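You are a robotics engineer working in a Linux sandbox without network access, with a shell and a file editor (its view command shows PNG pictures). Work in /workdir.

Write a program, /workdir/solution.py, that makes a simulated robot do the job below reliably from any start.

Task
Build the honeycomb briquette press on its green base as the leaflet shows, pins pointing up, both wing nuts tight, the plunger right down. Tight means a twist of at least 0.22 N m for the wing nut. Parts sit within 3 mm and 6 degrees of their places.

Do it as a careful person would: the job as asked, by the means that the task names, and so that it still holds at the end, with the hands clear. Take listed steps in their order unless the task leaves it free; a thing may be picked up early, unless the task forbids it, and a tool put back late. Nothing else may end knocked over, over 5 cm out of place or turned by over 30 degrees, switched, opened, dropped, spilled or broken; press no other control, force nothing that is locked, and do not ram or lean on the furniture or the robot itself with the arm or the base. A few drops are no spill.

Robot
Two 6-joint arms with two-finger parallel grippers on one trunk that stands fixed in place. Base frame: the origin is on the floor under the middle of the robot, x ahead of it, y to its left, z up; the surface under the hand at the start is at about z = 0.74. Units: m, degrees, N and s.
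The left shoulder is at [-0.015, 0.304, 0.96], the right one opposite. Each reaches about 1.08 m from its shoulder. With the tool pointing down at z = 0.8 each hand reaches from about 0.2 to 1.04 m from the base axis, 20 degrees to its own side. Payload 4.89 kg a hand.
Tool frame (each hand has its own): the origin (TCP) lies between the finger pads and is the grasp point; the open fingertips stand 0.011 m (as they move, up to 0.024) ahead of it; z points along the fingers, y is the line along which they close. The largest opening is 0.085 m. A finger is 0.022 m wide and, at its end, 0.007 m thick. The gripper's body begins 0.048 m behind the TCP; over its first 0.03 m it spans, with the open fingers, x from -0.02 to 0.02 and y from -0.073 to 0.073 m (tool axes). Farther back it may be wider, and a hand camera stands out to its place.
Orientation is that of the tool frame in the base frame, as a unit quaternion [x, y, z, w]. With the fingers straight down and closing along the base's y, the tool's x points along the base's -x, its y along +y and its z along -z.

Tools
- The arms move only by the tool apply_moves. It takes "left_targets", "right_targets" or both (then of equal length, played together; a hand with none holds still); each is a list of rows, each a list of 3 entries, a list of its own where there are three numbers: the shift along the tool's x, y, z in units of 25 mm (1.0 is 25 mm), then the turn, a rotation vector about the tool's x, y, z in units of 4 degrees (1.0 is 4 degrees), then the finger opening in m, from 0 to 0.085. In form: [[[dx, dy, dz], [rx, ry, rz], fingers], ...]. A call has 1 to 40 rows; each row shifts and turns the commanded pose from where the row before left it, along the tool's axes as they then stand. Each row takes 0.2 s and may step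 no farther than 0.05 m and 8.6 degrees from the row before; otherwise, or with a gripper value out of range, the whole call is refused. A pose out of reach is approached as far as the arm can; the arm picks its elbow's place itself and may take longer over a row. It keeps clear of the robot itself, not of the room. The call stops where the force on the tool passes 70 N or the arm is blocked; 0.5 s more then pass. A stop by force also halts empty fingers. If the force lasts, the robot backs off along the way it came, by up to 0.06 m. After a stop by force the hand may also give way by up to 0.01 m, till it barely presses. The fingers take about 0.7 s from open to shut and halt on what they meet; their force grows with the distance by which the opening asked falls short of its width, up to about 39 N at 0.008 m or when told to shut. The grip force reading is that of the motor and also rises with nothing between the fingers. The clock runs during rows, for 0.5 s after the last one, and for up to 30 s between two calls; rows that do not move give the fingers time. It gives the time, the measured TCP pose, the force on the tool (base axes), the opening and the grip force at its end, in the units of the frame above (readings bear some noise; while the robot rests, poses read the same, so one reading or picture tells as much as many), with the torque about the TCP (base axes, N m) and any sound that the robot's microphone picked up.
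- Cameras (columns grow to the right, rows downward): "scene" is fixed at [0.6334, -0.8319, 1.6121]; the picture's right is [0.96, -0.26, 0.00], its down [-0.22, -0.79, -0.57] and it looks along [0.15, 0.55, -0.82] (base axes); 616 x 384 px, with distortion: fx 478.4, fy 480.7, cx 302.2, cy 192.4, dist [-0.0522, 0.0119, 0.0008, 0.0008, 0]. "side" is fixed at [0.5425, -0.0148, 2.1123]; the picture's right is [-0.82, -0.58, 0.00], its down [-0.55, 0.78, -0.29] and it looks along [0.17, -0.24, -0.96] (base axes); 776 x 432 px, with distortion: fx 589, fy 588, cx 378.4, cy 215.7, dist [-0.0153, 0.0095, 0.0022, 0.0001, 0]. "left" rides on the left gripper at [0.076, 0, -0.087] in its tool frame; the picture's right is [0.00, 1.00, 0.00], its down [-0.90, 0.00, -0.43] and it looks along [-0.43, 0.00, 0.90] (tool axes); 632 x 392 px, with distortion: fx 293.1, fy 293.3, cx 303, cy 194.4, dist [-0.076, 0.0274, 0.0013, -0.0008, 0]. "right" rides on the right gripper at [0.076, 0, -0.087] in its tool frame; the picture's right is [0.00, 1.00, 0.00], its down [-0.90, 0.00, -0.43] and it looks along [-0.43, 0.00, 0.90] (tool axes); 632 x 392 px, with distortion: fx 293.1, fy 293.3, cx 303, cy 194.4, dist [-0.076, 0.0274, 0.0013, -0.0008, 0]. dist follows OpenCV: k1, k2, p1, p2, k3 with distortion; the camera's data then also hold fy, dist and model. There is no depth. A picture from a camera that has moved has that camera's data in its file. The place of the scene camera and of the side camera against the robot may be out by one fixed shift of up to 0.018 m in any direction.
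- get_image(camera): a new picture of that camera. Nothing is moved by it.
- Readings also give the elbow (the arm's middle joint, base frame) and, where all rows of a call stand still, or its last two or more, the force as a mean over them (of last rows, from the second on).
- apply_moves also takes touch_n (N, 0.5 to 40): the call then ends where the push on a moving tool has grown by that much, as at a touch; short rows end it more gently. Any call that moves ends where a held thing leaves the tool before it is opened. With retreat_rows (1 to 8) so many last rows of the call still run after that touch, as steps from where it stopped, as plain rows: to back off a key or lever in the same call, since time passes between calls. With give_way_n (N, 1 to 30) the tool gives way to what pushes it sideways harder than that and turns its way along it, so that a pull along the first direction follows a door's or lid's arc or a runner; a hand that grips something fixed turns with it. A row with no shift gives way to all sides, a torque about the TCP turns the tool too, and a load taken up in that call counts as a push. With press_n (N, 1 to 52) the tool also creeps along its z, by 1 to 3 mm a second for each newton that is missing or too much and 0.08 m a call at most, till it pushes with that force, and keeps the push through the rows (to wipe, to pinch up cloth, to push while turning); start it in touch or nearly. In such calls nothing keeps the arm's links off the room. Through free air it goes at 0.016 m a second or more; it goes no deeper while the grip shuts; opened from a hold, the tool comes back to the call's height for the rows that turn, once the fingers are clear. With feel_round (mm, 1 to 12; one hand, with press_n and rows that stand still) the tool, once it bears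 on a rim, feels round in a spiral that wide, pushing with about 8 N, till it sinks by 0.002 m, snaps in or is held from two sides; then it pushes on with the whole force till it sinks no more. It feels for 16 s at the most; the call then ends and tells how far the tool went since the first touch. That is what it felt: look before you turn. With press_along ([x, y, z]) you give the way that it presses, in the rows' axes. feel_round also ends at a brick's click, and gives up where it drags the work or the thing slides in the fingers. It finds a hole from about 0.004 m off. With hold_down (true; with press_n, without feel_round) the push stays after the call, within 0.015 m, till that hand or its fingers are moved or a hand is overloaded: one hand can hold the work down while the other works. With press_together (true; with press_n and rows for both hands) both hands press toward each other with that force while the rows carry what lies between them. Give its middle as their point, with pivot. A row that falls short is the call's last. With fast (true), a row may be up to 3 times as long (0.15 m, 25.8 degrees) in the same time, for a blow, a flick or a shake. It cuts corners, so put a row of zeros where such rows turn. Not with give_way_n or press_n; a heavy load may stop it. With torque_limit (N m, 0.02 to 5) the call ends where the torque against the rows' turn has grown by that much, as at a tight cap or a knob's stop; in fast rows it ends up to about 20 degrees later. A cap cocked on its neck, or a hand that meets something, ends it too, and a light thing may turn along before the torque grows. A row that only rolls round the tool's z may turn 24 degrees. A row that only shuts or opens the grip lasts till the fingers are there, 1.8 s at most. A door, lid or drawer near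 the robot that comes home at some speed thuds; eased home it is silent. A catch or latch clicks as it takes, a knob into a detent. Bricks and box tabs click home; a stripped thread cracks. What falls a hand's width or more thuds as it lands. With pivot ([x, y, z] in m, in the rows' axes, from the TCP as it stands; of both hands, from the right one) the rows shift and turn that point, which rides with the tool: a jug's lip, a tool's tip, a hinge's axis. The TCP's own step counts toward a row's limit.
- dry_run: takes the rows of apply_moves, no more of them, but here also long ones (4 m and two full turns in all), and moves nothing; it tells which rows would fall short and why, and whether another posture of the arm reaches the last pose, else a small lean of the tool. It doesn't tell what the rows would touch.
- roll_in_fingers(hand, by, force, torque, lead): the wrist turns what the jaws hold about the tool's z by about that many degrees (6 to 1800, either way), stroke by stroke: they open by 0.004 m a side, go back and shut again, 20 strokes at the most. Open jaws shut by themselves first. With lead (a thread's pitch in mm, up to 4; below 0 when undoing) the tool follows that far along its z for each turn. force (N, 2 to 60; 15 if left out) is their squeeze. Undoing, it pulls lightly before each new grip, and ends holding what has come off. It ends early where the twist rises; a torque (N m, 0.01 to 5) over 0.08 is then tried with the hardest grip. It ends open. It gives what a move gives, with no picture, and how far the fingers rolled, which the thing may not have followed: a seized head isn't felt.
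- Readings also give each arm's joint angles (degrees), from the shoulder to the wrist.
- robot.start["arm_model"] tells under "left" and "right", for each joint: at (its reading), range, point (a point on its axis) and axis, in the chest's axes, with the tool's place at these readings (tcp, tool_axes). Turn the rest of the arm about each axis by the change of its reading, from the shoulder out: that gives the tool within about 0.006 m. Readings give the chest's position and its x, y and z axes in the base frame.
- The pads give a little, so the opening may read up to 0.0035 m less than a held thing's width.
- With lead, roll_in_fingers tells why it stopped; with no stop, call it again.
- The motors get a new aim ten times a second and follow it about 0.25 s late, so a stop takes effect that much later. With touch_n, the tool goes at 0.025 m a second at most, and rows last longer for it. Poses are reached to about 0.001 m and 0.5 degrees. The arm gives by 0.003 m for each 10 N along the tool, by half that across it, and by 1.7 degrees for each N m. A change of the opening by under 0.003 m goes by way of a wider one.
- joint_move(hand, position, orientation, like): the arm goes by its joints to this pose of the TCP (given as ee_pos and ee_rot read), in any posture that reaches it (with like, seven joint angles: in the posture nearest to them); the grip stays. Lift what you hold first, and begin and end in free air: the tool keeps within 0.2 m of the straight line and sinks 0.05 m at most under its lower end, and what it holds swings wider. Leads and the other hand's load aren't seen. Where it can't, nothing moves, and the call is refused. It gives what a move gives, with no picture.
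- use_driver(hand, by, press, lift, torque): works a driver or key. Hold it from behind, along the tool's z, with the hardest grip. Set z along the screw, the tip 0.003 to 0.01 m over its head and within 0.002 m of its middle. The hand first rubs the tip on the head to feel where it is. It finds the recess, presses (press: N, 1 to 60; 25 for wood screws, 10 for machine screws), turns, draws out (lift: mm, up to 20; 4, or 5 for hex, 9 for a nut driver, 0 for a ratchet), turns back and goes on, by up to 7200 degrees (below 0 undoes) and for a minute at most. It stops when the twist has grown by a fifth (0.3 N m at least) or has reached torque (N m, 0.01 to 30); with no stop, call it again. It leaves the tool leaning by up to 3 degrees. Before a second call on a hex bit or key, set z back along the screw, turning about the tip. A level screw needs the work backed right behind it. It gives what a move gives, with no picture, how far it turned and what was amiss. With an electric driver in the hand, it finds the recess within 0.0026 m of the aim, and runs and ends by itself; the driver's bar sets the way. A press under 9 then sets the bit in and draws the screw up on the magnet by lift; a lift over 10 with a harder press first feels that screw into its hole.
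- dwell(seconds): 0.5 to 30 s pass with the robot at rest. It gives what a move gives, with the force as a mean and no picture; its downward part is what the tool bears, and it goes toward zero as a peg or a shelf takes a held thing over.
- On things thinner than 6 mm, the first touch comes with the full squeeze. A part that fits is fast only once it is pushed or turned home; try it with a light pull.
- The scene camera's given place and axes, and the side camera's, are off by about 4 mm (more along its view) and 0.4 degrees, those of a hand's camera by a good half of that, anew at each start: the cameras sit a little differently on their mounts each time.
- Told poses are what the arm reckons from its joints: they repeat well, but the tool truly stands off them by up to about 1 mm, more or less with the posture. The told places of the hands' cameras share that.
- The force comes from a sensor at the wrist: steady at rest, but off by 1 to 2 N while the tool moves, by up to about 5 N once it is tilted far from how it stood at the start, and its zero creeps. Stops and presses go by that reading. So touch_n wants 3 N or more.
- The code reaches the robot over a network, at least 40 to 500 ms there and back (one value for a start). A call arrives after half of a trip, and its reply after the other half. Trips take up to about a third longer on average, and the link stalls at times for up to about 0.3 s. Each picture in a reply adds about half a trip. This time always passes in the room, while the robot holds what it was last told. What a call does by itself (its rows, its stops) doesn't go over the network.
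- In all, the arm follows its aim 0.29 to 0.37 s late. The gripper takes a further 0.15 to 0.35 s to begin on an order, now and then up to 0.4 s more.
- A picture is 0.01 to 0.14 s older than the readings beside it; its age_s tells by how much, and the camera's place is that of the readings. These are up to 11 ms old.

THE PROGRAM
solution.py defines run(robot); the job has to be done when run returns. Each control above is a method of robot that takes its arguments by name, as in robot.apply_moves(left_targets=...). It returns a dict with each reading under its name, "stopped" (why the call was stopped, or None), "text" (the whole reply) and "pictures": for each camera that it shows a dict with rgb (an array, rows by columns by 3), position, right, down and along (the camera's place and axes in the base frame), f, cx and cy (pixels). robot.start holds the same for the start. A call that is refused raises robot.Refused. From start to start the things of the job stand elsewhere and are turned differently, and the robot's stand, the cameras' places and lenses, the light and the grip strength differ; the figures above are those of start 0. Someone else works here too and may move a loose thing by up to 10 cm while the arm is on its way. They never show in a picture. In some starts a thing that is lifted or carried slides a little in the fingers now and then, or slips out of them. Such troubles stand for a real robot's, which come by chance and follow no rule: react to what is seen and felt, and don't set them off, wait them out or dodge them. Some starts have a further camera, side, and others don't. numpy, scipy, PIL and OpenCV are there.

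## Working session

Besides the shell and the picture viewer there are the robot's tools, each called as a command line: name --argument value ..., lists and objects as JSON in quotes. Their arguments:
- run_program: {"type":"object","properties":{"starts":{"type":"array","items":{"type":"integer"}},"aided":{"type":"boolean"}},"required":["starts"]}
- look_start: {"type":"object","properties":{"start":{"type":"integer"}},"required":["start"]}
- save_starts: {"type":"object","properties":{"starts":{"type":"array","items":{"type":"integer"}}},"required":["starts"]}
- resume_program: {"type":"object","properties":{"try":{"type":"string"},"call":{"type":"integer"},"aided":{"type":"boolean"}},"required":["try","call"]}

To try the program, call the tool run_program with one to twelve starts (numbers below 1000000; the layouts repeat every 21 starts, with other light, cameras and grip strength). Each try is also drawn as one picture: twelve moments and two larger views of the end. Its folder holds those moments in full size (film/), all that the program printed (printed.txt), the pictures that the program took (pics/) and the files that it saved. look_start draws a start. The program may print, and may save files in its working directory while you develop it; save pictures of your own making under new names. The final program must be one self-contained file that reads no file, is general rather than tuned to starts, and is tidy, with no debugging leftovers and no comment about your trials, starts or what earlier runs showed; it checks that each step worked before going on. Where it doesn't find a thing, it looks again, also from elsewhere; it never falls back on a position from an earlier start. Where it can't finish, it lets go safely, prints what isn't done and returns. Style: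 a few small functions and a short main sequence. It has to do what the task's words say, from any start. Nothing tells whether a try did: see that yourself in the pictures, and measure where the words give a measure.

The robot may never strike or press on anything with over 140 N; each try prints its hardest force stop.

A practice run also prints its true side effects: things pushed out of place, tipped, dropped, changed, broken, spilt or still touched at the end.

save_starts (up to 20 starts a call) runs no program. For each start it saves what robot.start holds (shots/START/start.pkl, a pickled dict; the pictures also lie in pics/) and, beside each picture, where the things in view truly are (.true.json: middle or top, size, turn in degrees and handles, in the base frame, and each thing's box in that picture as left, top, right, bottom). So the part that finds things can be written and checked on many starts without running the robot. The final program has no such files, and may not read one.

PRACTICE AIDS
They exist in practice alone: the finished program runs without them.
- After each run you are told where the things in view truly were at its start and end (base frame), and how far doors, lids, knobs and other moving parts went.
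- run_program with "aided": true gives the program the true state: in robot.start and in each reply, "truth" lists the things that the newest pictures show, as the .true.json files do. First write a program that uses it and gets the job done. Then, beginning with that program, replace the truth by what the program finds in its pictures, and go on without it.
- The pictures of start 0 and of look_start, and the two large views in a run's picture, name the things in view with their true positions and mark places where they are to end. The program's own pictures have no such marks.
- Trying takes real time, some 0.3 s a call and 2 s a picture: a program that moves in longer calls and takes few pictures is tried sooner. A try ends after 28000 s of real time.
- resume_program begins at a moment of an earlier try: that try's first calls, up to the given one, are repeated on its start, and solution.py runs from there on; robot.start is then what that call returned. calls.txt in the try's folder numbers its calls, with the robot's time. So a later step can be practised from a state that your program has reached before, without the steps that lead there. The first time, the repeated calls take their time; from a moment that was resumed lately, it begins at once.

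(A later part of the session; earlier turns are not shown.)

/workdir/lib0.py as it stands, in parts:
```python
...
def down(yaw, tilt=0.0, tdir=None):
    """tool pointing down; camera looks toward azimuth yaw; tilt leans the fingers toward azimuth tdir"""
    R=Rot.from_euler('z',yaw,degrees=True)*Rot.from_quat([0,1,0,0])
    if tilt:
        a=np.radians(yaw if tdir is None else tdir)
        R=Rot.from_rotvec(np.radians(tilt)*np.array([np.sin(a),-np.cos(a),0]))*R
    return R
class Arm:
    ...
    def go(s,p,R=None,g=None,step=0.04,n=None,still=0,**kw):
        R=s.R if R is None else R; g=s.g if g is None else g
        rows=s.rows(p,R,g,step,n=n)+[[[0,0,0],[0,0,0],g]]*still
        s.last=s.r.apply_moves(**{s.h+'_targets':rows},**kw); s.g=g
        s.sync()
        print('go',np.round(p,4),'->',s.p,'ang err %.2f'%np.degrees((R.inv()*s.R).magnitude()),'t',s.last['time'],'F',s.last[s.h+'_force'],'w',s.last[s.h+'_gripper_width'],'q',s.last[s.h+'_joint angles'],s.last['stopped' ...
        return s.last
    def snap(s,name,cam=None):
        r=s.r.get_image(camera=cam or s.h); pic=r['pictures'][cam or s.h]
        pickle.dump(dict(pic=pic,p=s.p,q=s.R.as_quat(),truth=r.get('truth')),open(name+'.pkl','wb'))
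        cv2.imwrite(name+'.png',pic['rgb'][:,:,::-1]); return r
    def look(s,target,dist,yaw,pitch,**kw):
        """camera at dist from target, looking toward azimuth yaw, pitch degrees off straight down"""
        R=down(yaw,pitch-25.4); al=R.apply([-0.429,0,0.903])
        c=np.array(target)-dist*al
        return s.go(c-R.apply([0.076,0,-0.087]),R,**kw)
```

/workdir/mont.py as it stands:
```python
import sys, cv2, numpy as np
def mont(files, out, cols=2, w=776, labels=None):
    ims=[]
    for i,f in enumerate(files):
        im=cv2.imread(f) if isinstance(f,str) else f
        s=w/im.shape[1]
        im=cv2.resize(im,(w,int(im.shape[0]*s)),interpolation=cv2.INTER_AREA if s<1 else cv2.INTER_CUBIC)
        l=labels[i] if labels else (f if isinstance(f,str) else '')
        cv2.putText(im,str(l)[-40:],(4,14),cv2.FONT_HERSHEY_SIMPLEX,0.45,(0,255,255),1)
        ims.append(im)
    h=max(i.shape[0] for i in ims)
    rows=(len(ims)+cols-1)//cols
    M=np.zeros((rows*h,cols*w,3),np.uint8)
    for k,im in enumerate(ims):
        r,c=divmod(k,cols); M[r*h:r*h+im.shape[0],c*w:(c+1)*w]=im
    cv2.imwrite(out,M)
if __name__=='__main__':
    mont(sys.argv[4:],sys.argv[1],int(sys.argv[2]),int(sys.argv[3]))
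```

View /workdir/v/l.png

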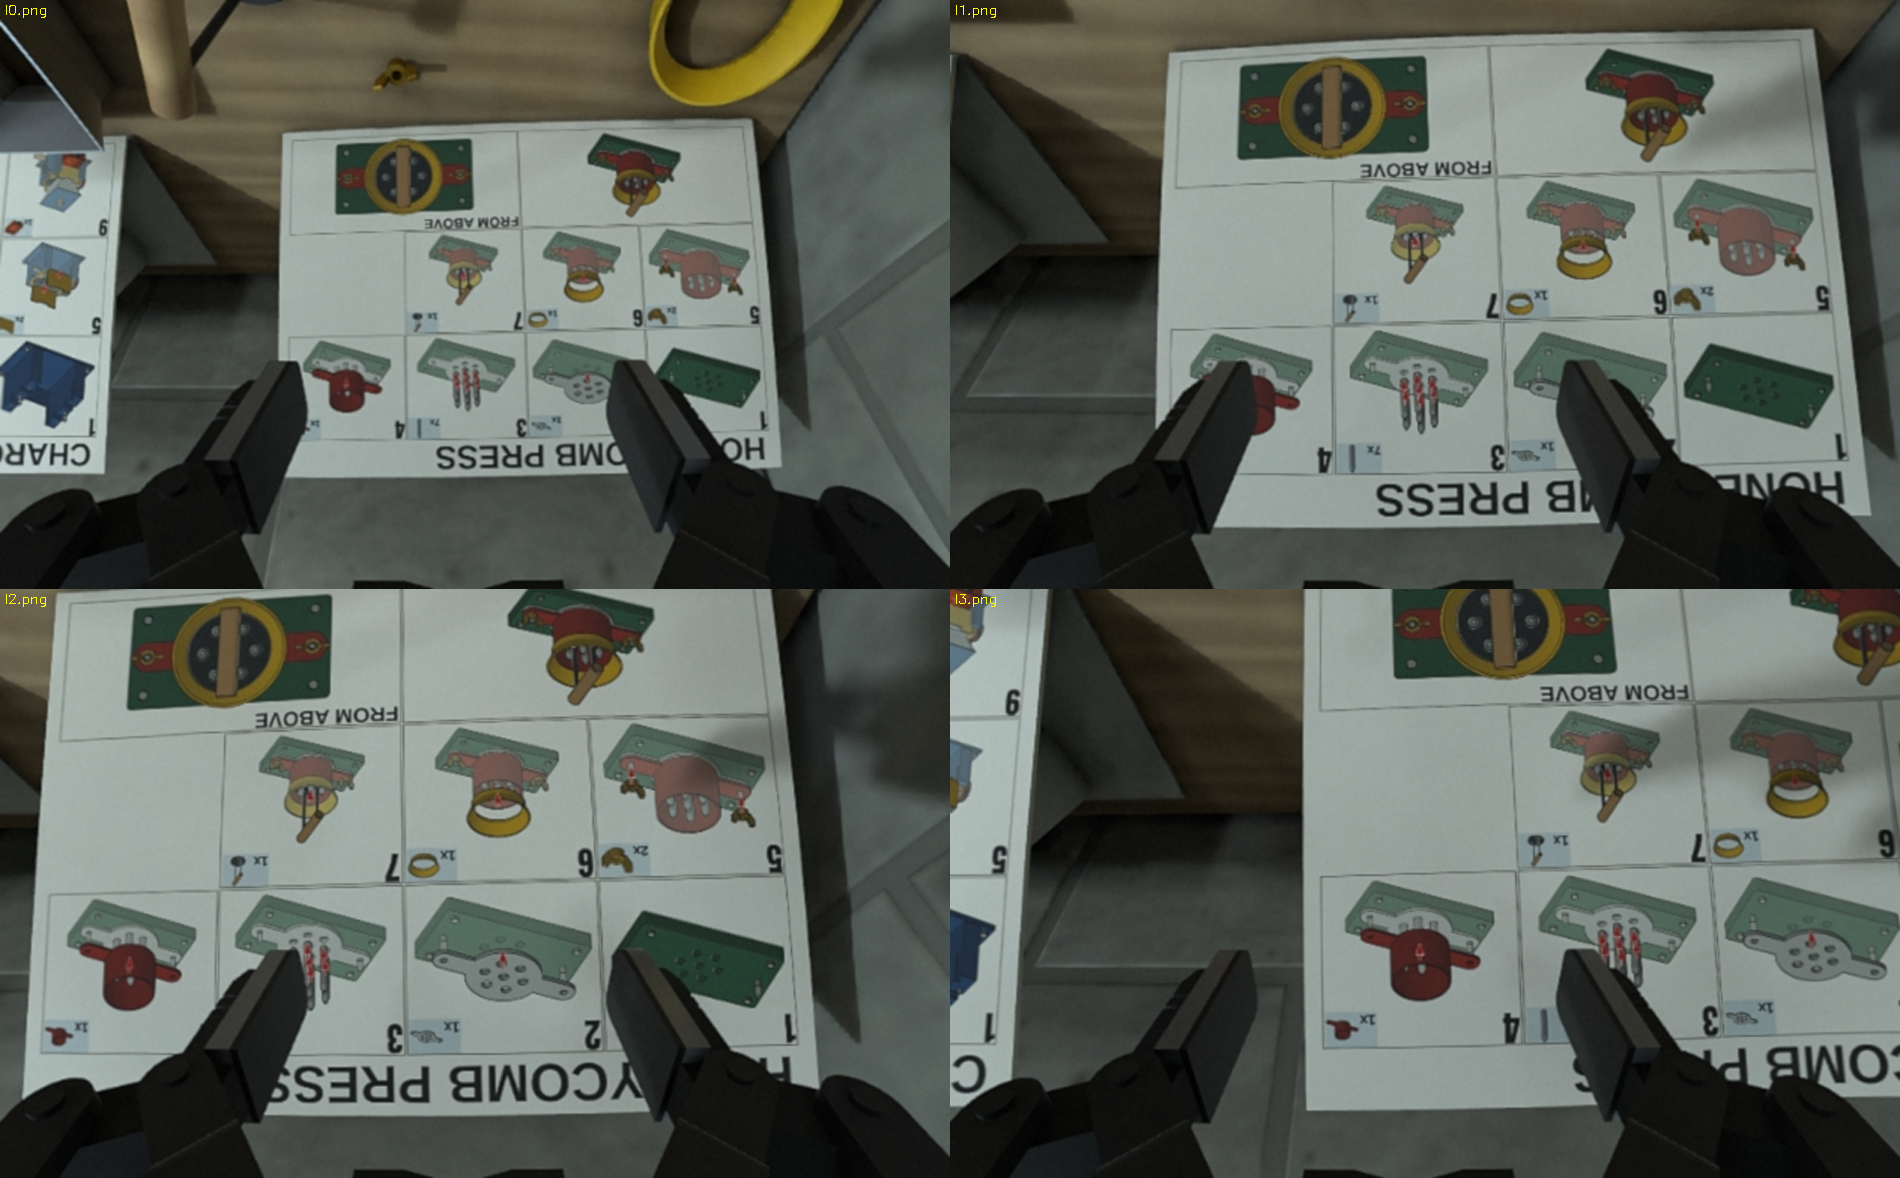

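```bash
cd /workdir/runs/002_start0; python3 ../../mont.py ../../v/b.png 2 950 b0.png b1.png b2.png b3.png;  python3 ../../mont.py ../../v/c.png 2 950 p0.png c0.png n0.png pl0.png pin0.png r0.png; python3 -c "
import cv2
a=cv2.imread('l2.png')[::-1,::-1]
cv2.imwrite('../../v/l2.png',cv2.resize(a[60:,80:],None,fx=3.3,fy=3.3,interpolation=cv2.INTER_CUBIC))"
```

```text
(no output)
```

View /workdir/v/b.png

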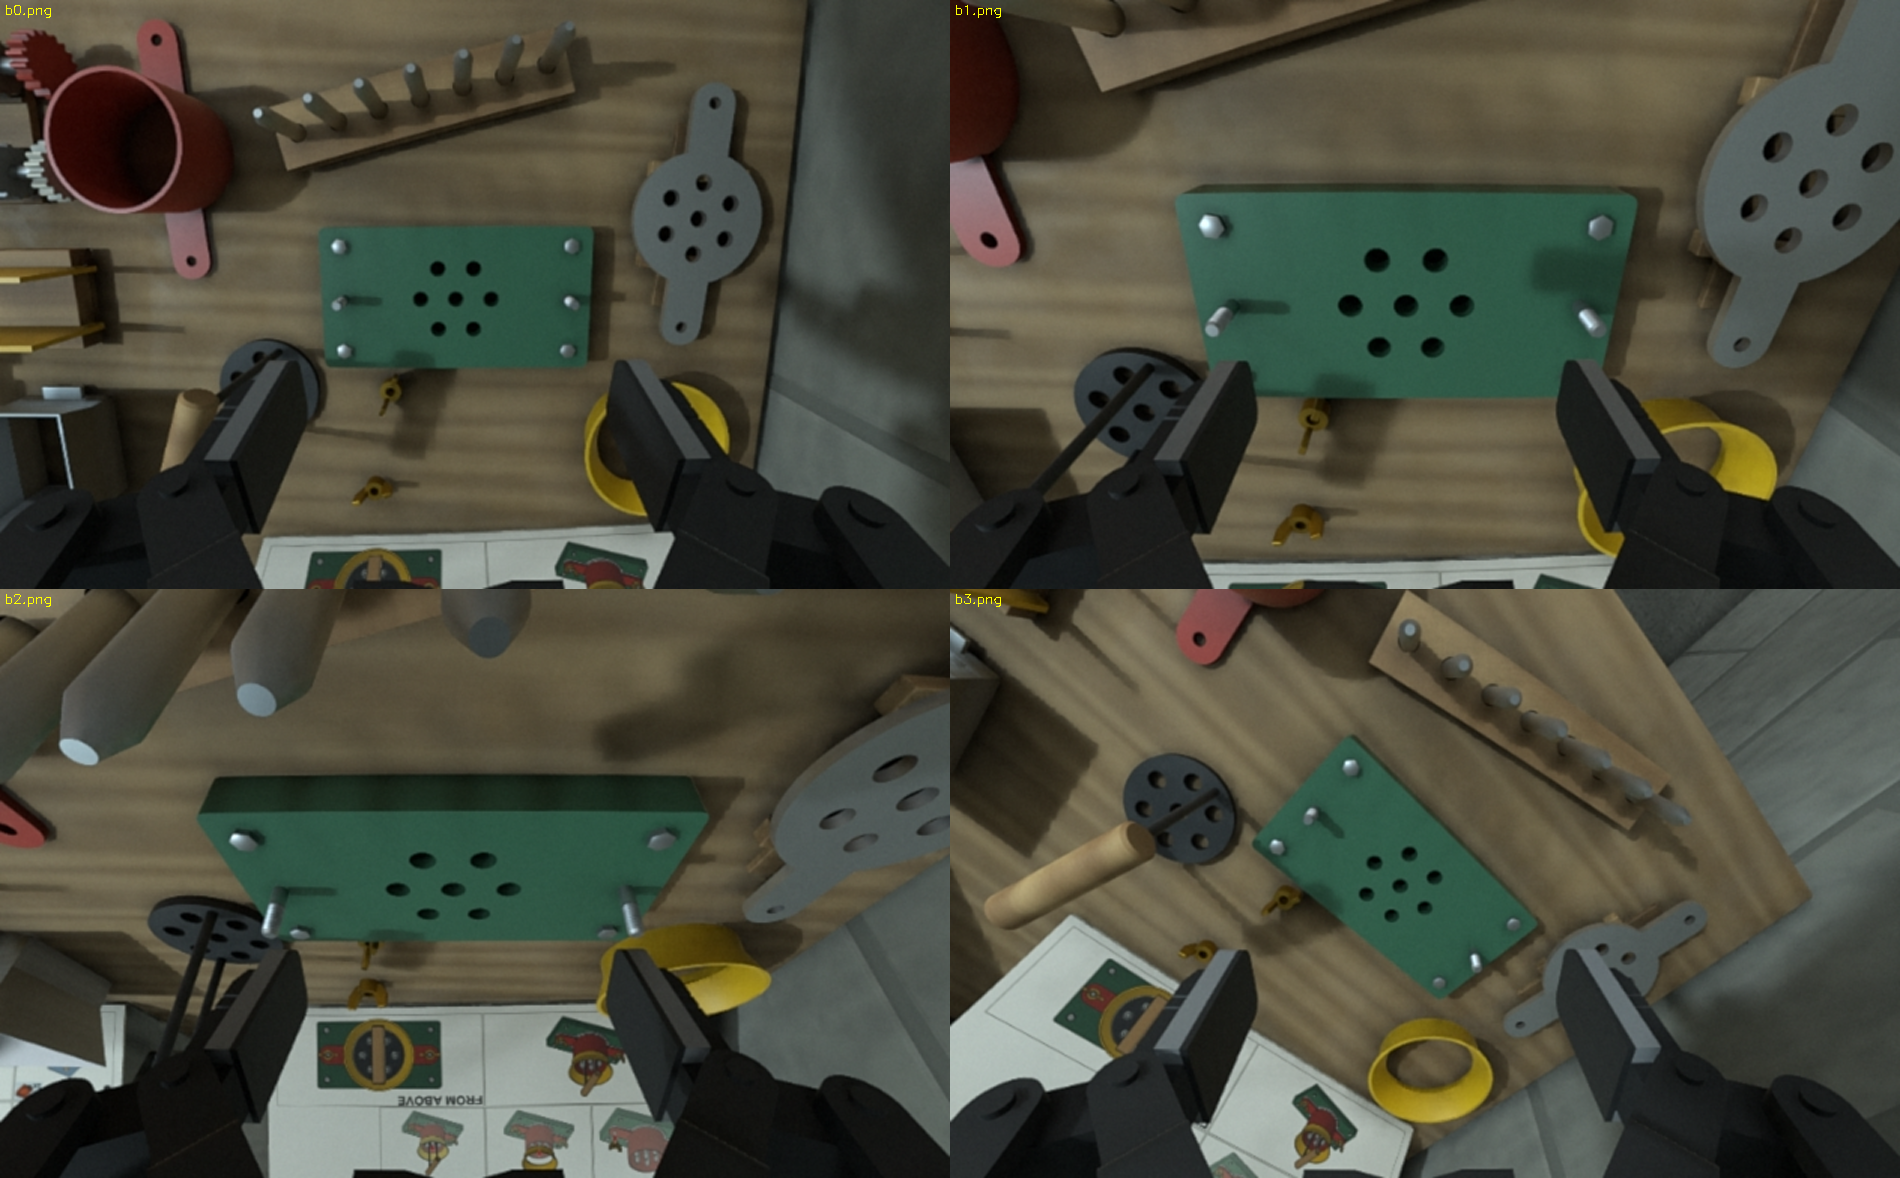

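View /workdir/v/c.png

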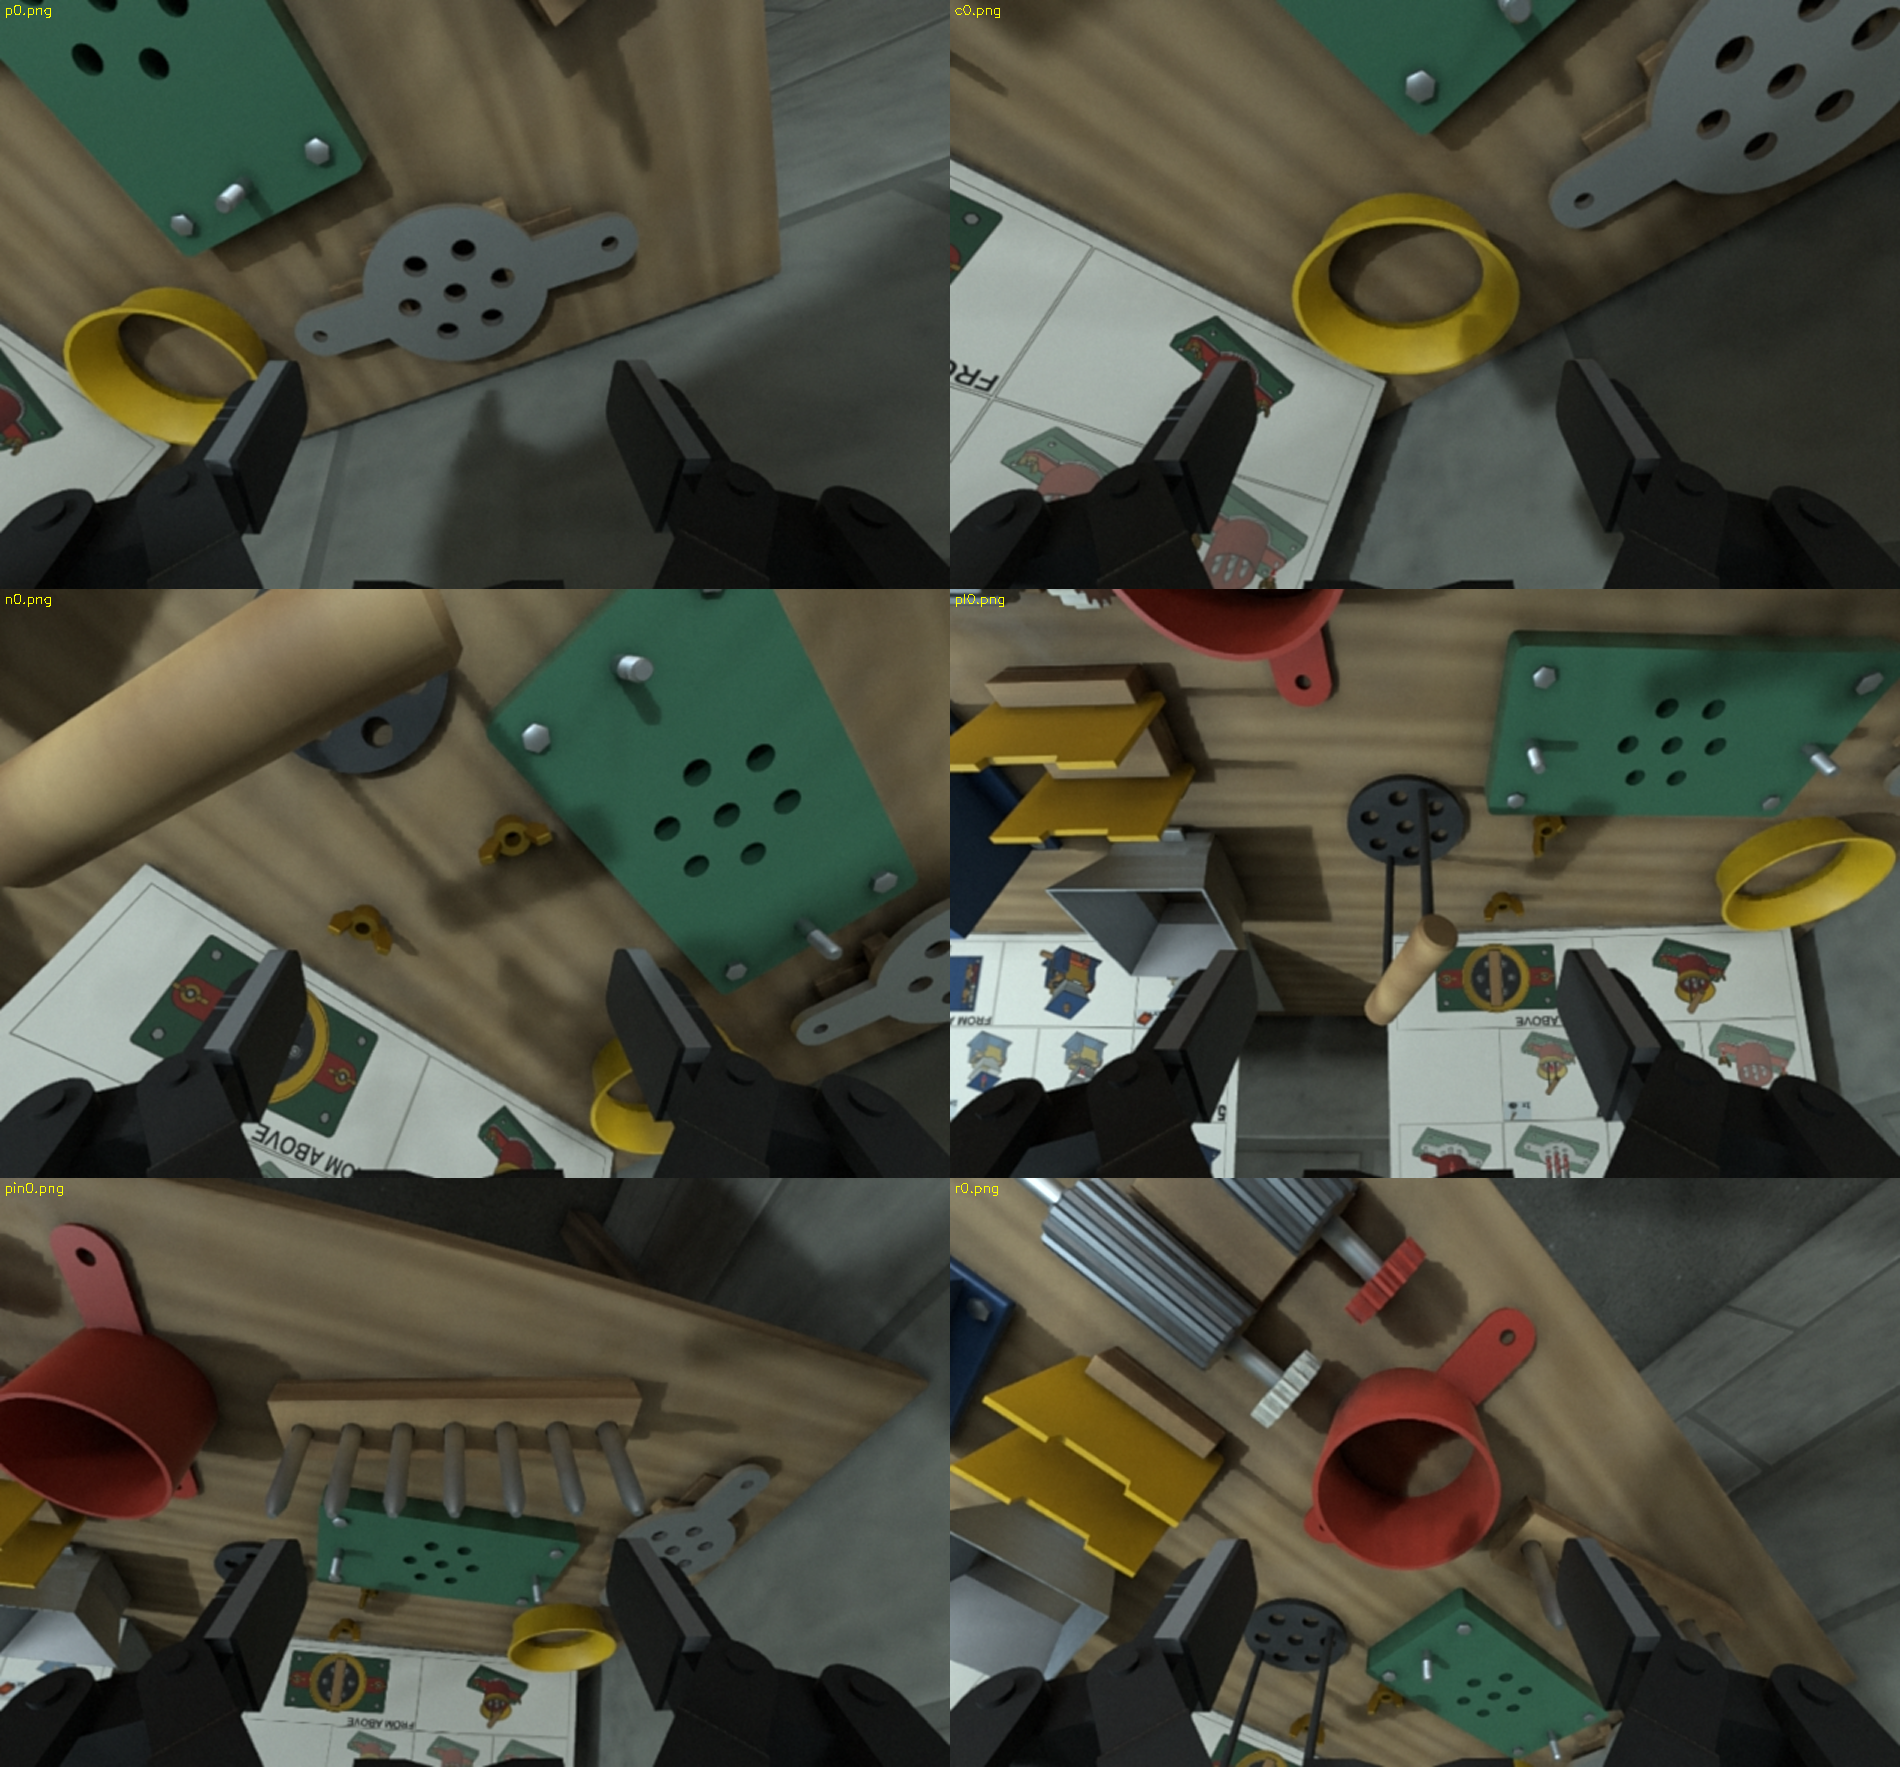

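View /workdir/v/l2.png

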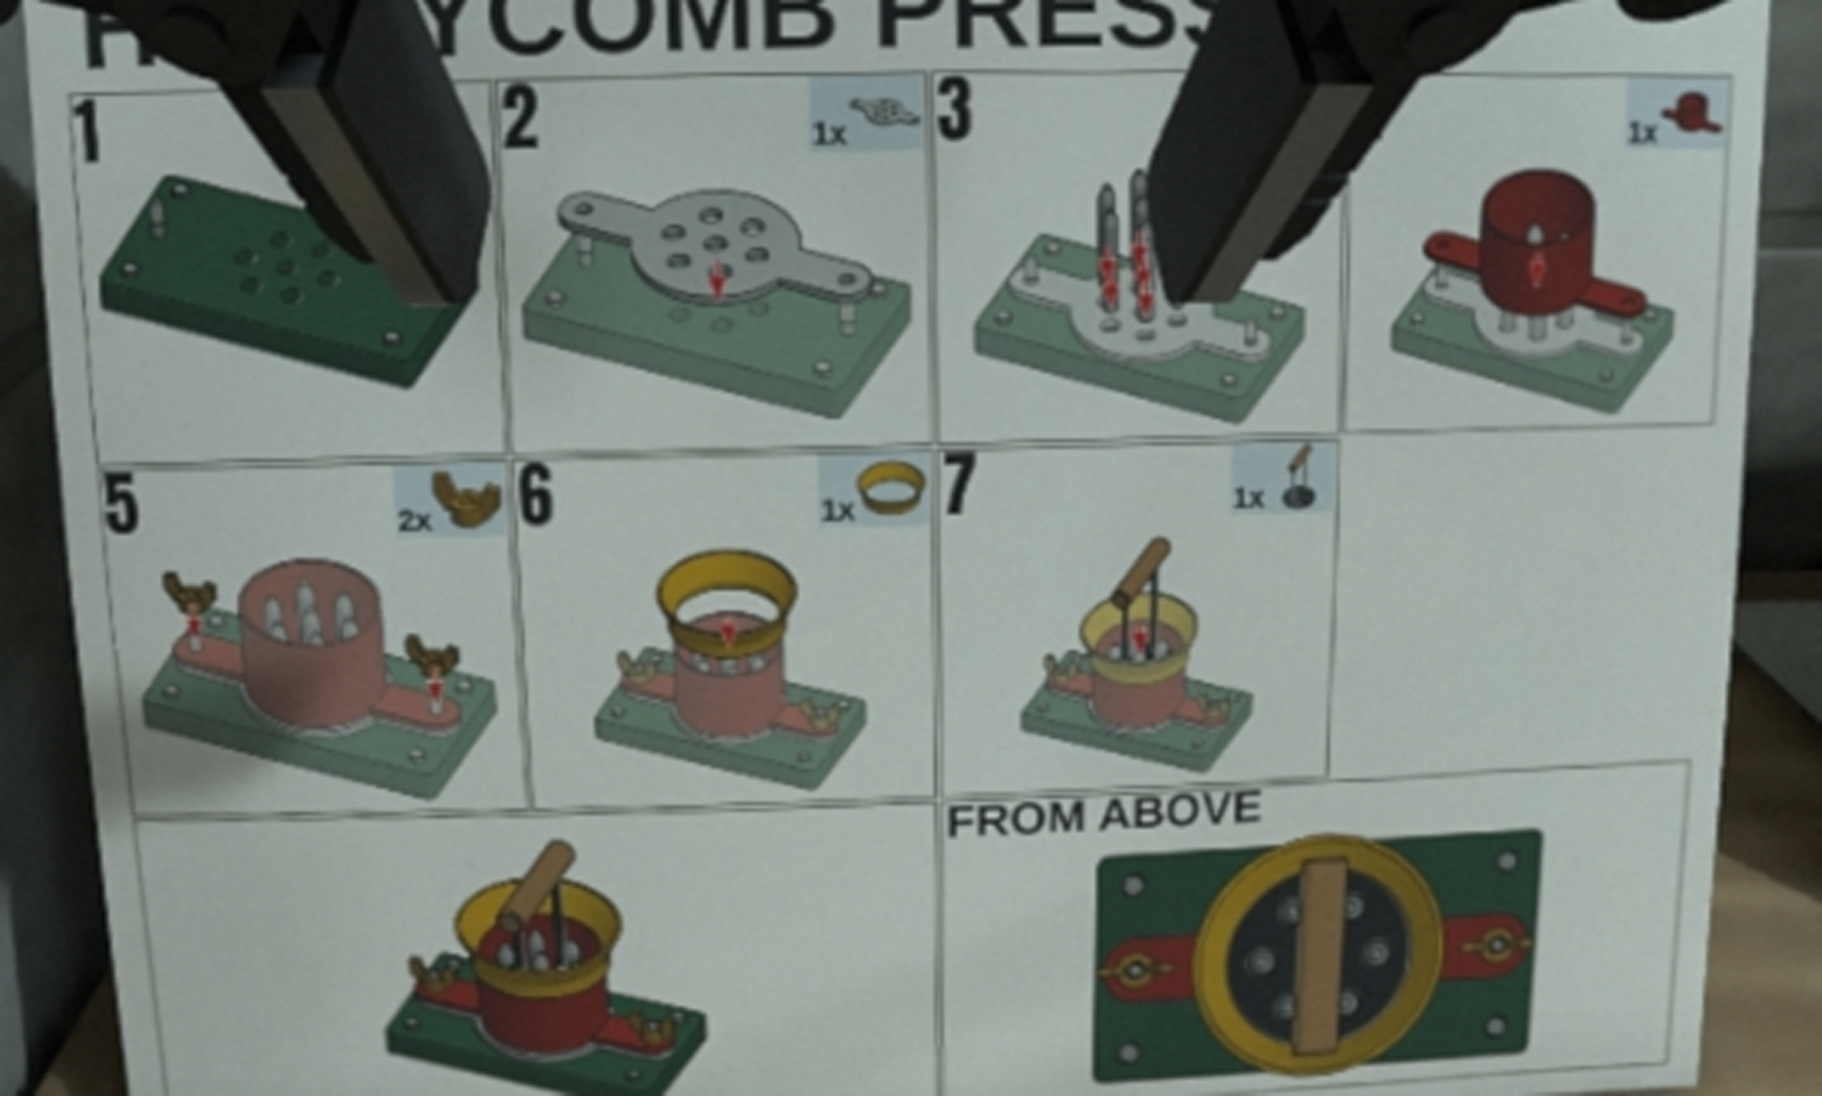

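```bash
cd /workdir; cat lib0.py > solution.py; cat >> solution.py <<'E'
def run(robot):
    a=Arm(robot); l=Arm(robot,'left')
    a.go([0.60,-0.30,1.08],down(0))
    for i in range(3):
        a.go(a.p,a.R); print(a.last['right_ee_rot'])
    print('--- small steps')
    for i in range(3):
        a.go(a.p+[0.0005,0,0],a.R)
    for i in range(3):
        a.go(a.p+[0.0,0.0003,0],a.R,still=2)
    # gripper seen from left hand
    l.look([0.58,-0.30,1.15],0.30,-90,90,still=2); l.snap('g0')
    a.go([0.60,-0.30,1.08],down(90),still=2); l.snap('g1')
    a.go([0.60,-0.30,1.08],down(90),g=0.0,still=4); l.snap('g2')
    a.go([0.60,-0.30,1.08],down(-90),g=0.012,still=4); l.snap('g3'); a.snap('f12')
    a.go([0.60,-0.30,1.08],down(0),g=0.012,still=4); l.snap('g4')
    l.go([0.474,0.0,1.1],down(0))
    a.go([0.60,-0.30,1.08],down(0),g=0.085)
    a.go([0.808,-0.37,1.0],down(-135),still=2)
    for y in (-135,-90,-45,0,45,90,135):
        a.go([0.808,-0.37,0.91],down(y),still=2); a.go([0.808,-0.37,0.91],down(y),still=2); a.snap('cal%d'%y)
    a.go([0.808,-0.37,0.91],down(45),still=2)
    a.go([0.808,-0.37,0.83],down(45),still=2); a.snap('low45')
    a.go([0.808,-0.37,0.93],down(45),still=2)
    a.go([0.808,-0.37,0.93],down(-90),still=2)
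    a.go([0.86,-0.52,0.93],down(-119),still=2)
    a.go([0.887,-0.553,0.80],down(-119),g=0.04,still=2); a.snap('n1')
    a.go([0.887,-0.553,0.77],down(-119),g=0.04,still=2); a.snap('n2')
    a.go([0.887,-0.553,0.93],down(-119),g=0.04,still=2)
    a.go([0.85,-0.47,0.93],down(-156),g=0.04,still=2)
    a.go([0.832,-0.473,0.785],down(-156),g=0.04,still=2); a.snap('n3')
    a.go([0.832,-0.473,0.95],down(-156),g=0.085,still=2)
    a.go([0.85,-0.37,0.95],down(0),g=0.085,still=2)
    a.look([1.022,-0.346,0.76],0.17,5,45,still=2); a.snap('c1')
    a.look([1.022,-0.346,0.76],0.24,5,20,still=2); a.snap('c2')
    a.look([1.022,-0.346,0.76],0.22,5,65,still=2); a.snap('c3')
    a.go([0.8,-0.3,0.98],down(0),g=0.085,still=2)
    a.go([0.85,-0.15,0.95],down(131),g=0.085,still=2); a.snap('p1')
    a.go([0.75,-0.2,0.98],down(0),g=0.085,still=2)
    a.go([0.688,-0.285,0.88],down(-31),g=0.03,still=2); a.snap('pin1')
    a.go([0.688,-0.285,0.88],down(59),g=0.03,still=2); a.snap('pin2')
    a.go([0.688,-0.285,0.88],down(149),g=0.03,still=2); a.snap('pin3')
    a.go([0.688,-0.285,0.98],down(0),g=0.085,still=2)
    a.go([0.756,-0.549,0.94],down(-65),g=0.085,still=2); a.snap('pl1')
    a.go([0.756,-0.549,0.94],down(25),g=0.085,still=2); a.snap('pl2')
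    a.go([0.568,-0.453,0.94],down(49),g=0.085,still=2); a.snap('r1')
    a.go([0.568,-0.453,0.88],down(-41),g=0.085,still=2); a.snap('r2')
E
```

```text
(no output)
```

run_program --starts '[0]'

```text
start 0: the program ran to its end; ended at 154 s after 86 calls; force stops 0; side effects: none; picture: runs/003_start0/film.png
truly, at the start (base frame, m): lifting plate middle [0.904, -0.194, 0.757], turned -49.0 degrees; core pin middle [0.737, -0.202, 0.789], turned -121.0 degrees; core pin middle [0.72, -0.23, 0.789], turned -121.0 degrees; core pin middle [0.704, -0.258, 0.789], turned -121.0 degrees; core pin middle [0.688, -0.285, 0.789], turned -121.0 degrees; core pin middle [0.672, -0.313, 0.789], turned -121.0 degrees; core pin middle [0.655, -0.34, 0.789], turned -121.0 degrees; core pin middle [0.639, -0.368, 0.789], turned -121.0 degrees; red press barrel middle [0.568, -0.453, 0.775], turned -41.0 degrees; yellow filling collar middle [1.022, -0.346, 0.757], turned -137.0 degrees; black plunger middle [0.756, -0.549, 0.811], turned -155.0 degrees; wing nut middle [0.887, -0.553, 0.752], turned -119.0 degrees; wing nut middle [0.832, -0.473, 0.752], turned -66.0 degrees; red geared roller middle [0.409, -0.523, 0.769], turned -45.0 degrees; white geared roller middle [0.472, -0.57, 0.769], turned 135.0 degrees; roller cradle middle [0.441, -0.546, 0.746], turned -135.0 degrees
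truly, at the end (base frame, m): lifting plate middle [0.904, -0.194, 0.757], turned -49.0 degrees; core pin middle [0.737, -0.202, 0.789], turned -121.0 degrees; core pin middle [0.72, -0.23, 0.789], turned -121.0 degrees; core pin middle [0.704, -0.258, 0.789], turned -121.0 degrees; core pin middle [0.688, -0.285, 0.789], turned -121.0 degrees; core pin middle [0.672, -0.313, 0.789], turned -121.0 degrees; core pin middle [0.655, -0.34, 0.789], turned -121.0 degrees; core pin middle [0.639, -0.368, 0.789], turned -121.0 degrees; red press barrel middle [0.568, -0.453, 0.775], turned -41.0 degrees; yellow filling collar middle [1.022, -0.346, 0.757], turned -137.0 degrees; black plunger middle [0.756, -0.549, 0.811], turned -155.0 degrees; wing nut middle [0.887, -0.553, 0.752], turned -119.0 degrees; wing nut middle [0.832, -0.473, 0.752], turned -66.0 degrees; yellow guard plate middle [0.545, -0.608, 0.781], turned -135.0 degrees; white geared roller middle [0.472, -0.57, 0.769], turned 135.0 degrees; red geared roller middle [0.409, -0.523, 0.769], turned -45.0 degrees
> [ 0.832  -0.4728  0.9501] ang err 0.37 t 99.5 F [-0.7, -0.1, -0.2] w 0.0851 q [-13.9, 41.4, 0.0, 61.3, 102.4, 90.1, 142.1] None []
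go [ 0.85 -0.37  0.95] -> [ 0.8502 -0.3697  0.9496] ang err 0.23 t 104.9 F [0.0, -0.7, 0.1] w 0.0851 q [-6.1, 43.9, 0.0, 57.0, 101.1, 89.9, -6.1] None []
go [ 1.0027 -0.3477  0.8237] -> [ 1.0025 -0.3475  0.8235] ang err 0.21 t 107.2 F [0.6, 0.6, -0.4] w 0.0851 q [-4.5, 65.3, 0.0, 42.4, 127.0, 87.0, -9.0] None []
go [ 1.0074 -0.3473  0.8917] -> [ 1.0038 -0.3476  0.8578] ang err 12.87 t 109.1 F [-0.3, 0.4, -0.3] w 0.0851 q [-4.1, 78.5, 0.0, 5.6, 91.4, 88.6, -8.9] None []
go [ 0.937  -0.3534  0.8343] -> [ 0.9369 -0.3534  0.8344] ang err 0.31 t 111.8 F [2.0, 2.0, -0.6] w 0.0851 q [-6.4, 53.0, 0.0, 78.0, 170.0, 82.8, -9.1] None []
go [ 0.8  -0.3   0.98] -> [ 0.8005 -0.3003  0.9811] ang err 0.20 t 114.5 F [-0.2, 0.3, 0.0] w 0.0851 q [-1.1, 36.7, 0.0, 64.7, 101.4, 90.1, -1.0] None []
go [ 0.85 -0.15  0.95] -> [ 0.8499 -0.1496  0.9506] ang err 0.48 t 119.3 F [-0.6, 0.1, 0.1] w 0.0851 q [9.6, 51.8, 0.0, 42.5, 94.0, 89.7, -121.5] None []
go [ 0.75 -0.2   0.98] -> [ 0.7498 -0.2008  0.9789] ang err 0.47 t 124.4 F [-0.3, -0.1, -0.3] w 0.0851 q [7.0, 32.7, 0.0, 71.7, 104.8, 90.0, 6.9] None []
go [ 0.688 -0.285  0.88 ] -> [ 0.6875 -0.2843  0.8813] ang err 0.15 t 126.6 F [-0.1, 0.1, -0.1] w 0.0304 q [0.2, 27.8, 0.0, 95.0, 122.9, 90.0, 31.1] None []
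go [ 0.688 -0.285  0.88 ] -> [ 0.6875 -0.2855  0.8799] ang err 0.40 t 130.5 F [-0.5, -0.4, -0.2] w 0.0304 q [0.2, 28.0, 0.0, 94.9, 122.6, 90.3, -58.7] None []
go [ 0.688 -0.285  0.88 ] -> [ 0.6879 -0.2854  0.8797] ang err 0.10 t 134.6 F [-0.4, -0.1, -0.1] w 0.0304 q [0.1, 28.0, 0.0, 95.0, 123.0, 90.0, -148.8] None []
go [ 0.688 -0.285  0.98 ] -> [ 0.6883 -0.2853  0.9792] ang err 0.53 t 140.1 F [-0.5, -0.1, -0.3] w 0.0847 q [0.0, 22.0, 0.0, 87.8, 109.9, 89.8, -0.5] None []
go [ 0.756 -0.549  0.94 ] -> [ 0.756  -0.5494  0.9409] ang err 0.15 t 143.1 F [-0.4, 0.0, -0.2] w 0.0847 q [-21.4, 32.4, 0.0, 77.8, 110.1, 90.0, 43.7] None []
go [ 0.756 -0.549  0.94 ] -> [ 0.7558 -0.5491  0.939 ] ang err 0.17 t 147.2 F [-0.3, -0.2, -0.1] w 0.0847 q [-21.4, 32.5, 0.0, 78.1, 110.6, 90.1, -46.4] None []
go [ 0.568 -0.453  0.94 ] -> [ 0.5673 -0.4533  0.9397] ang err 0.22 t 149.8 F [0.0, -0.1, 0.0] w 0.0847 q [-19.1, 7.2, 0.0, 113.5, 120.7, 89.9, -68.4] None []
go [ 0.568 -0.453  0.88 ] -> [ 0.5685 -0.4531  0.8803] ang err 0.34 t 153.9 F [0.1, 0.0, 0.0] w 0.0847 q [-19.0, 12.5, 0.0, 117.5, 129.9, 89.9, 22.2] None []
```

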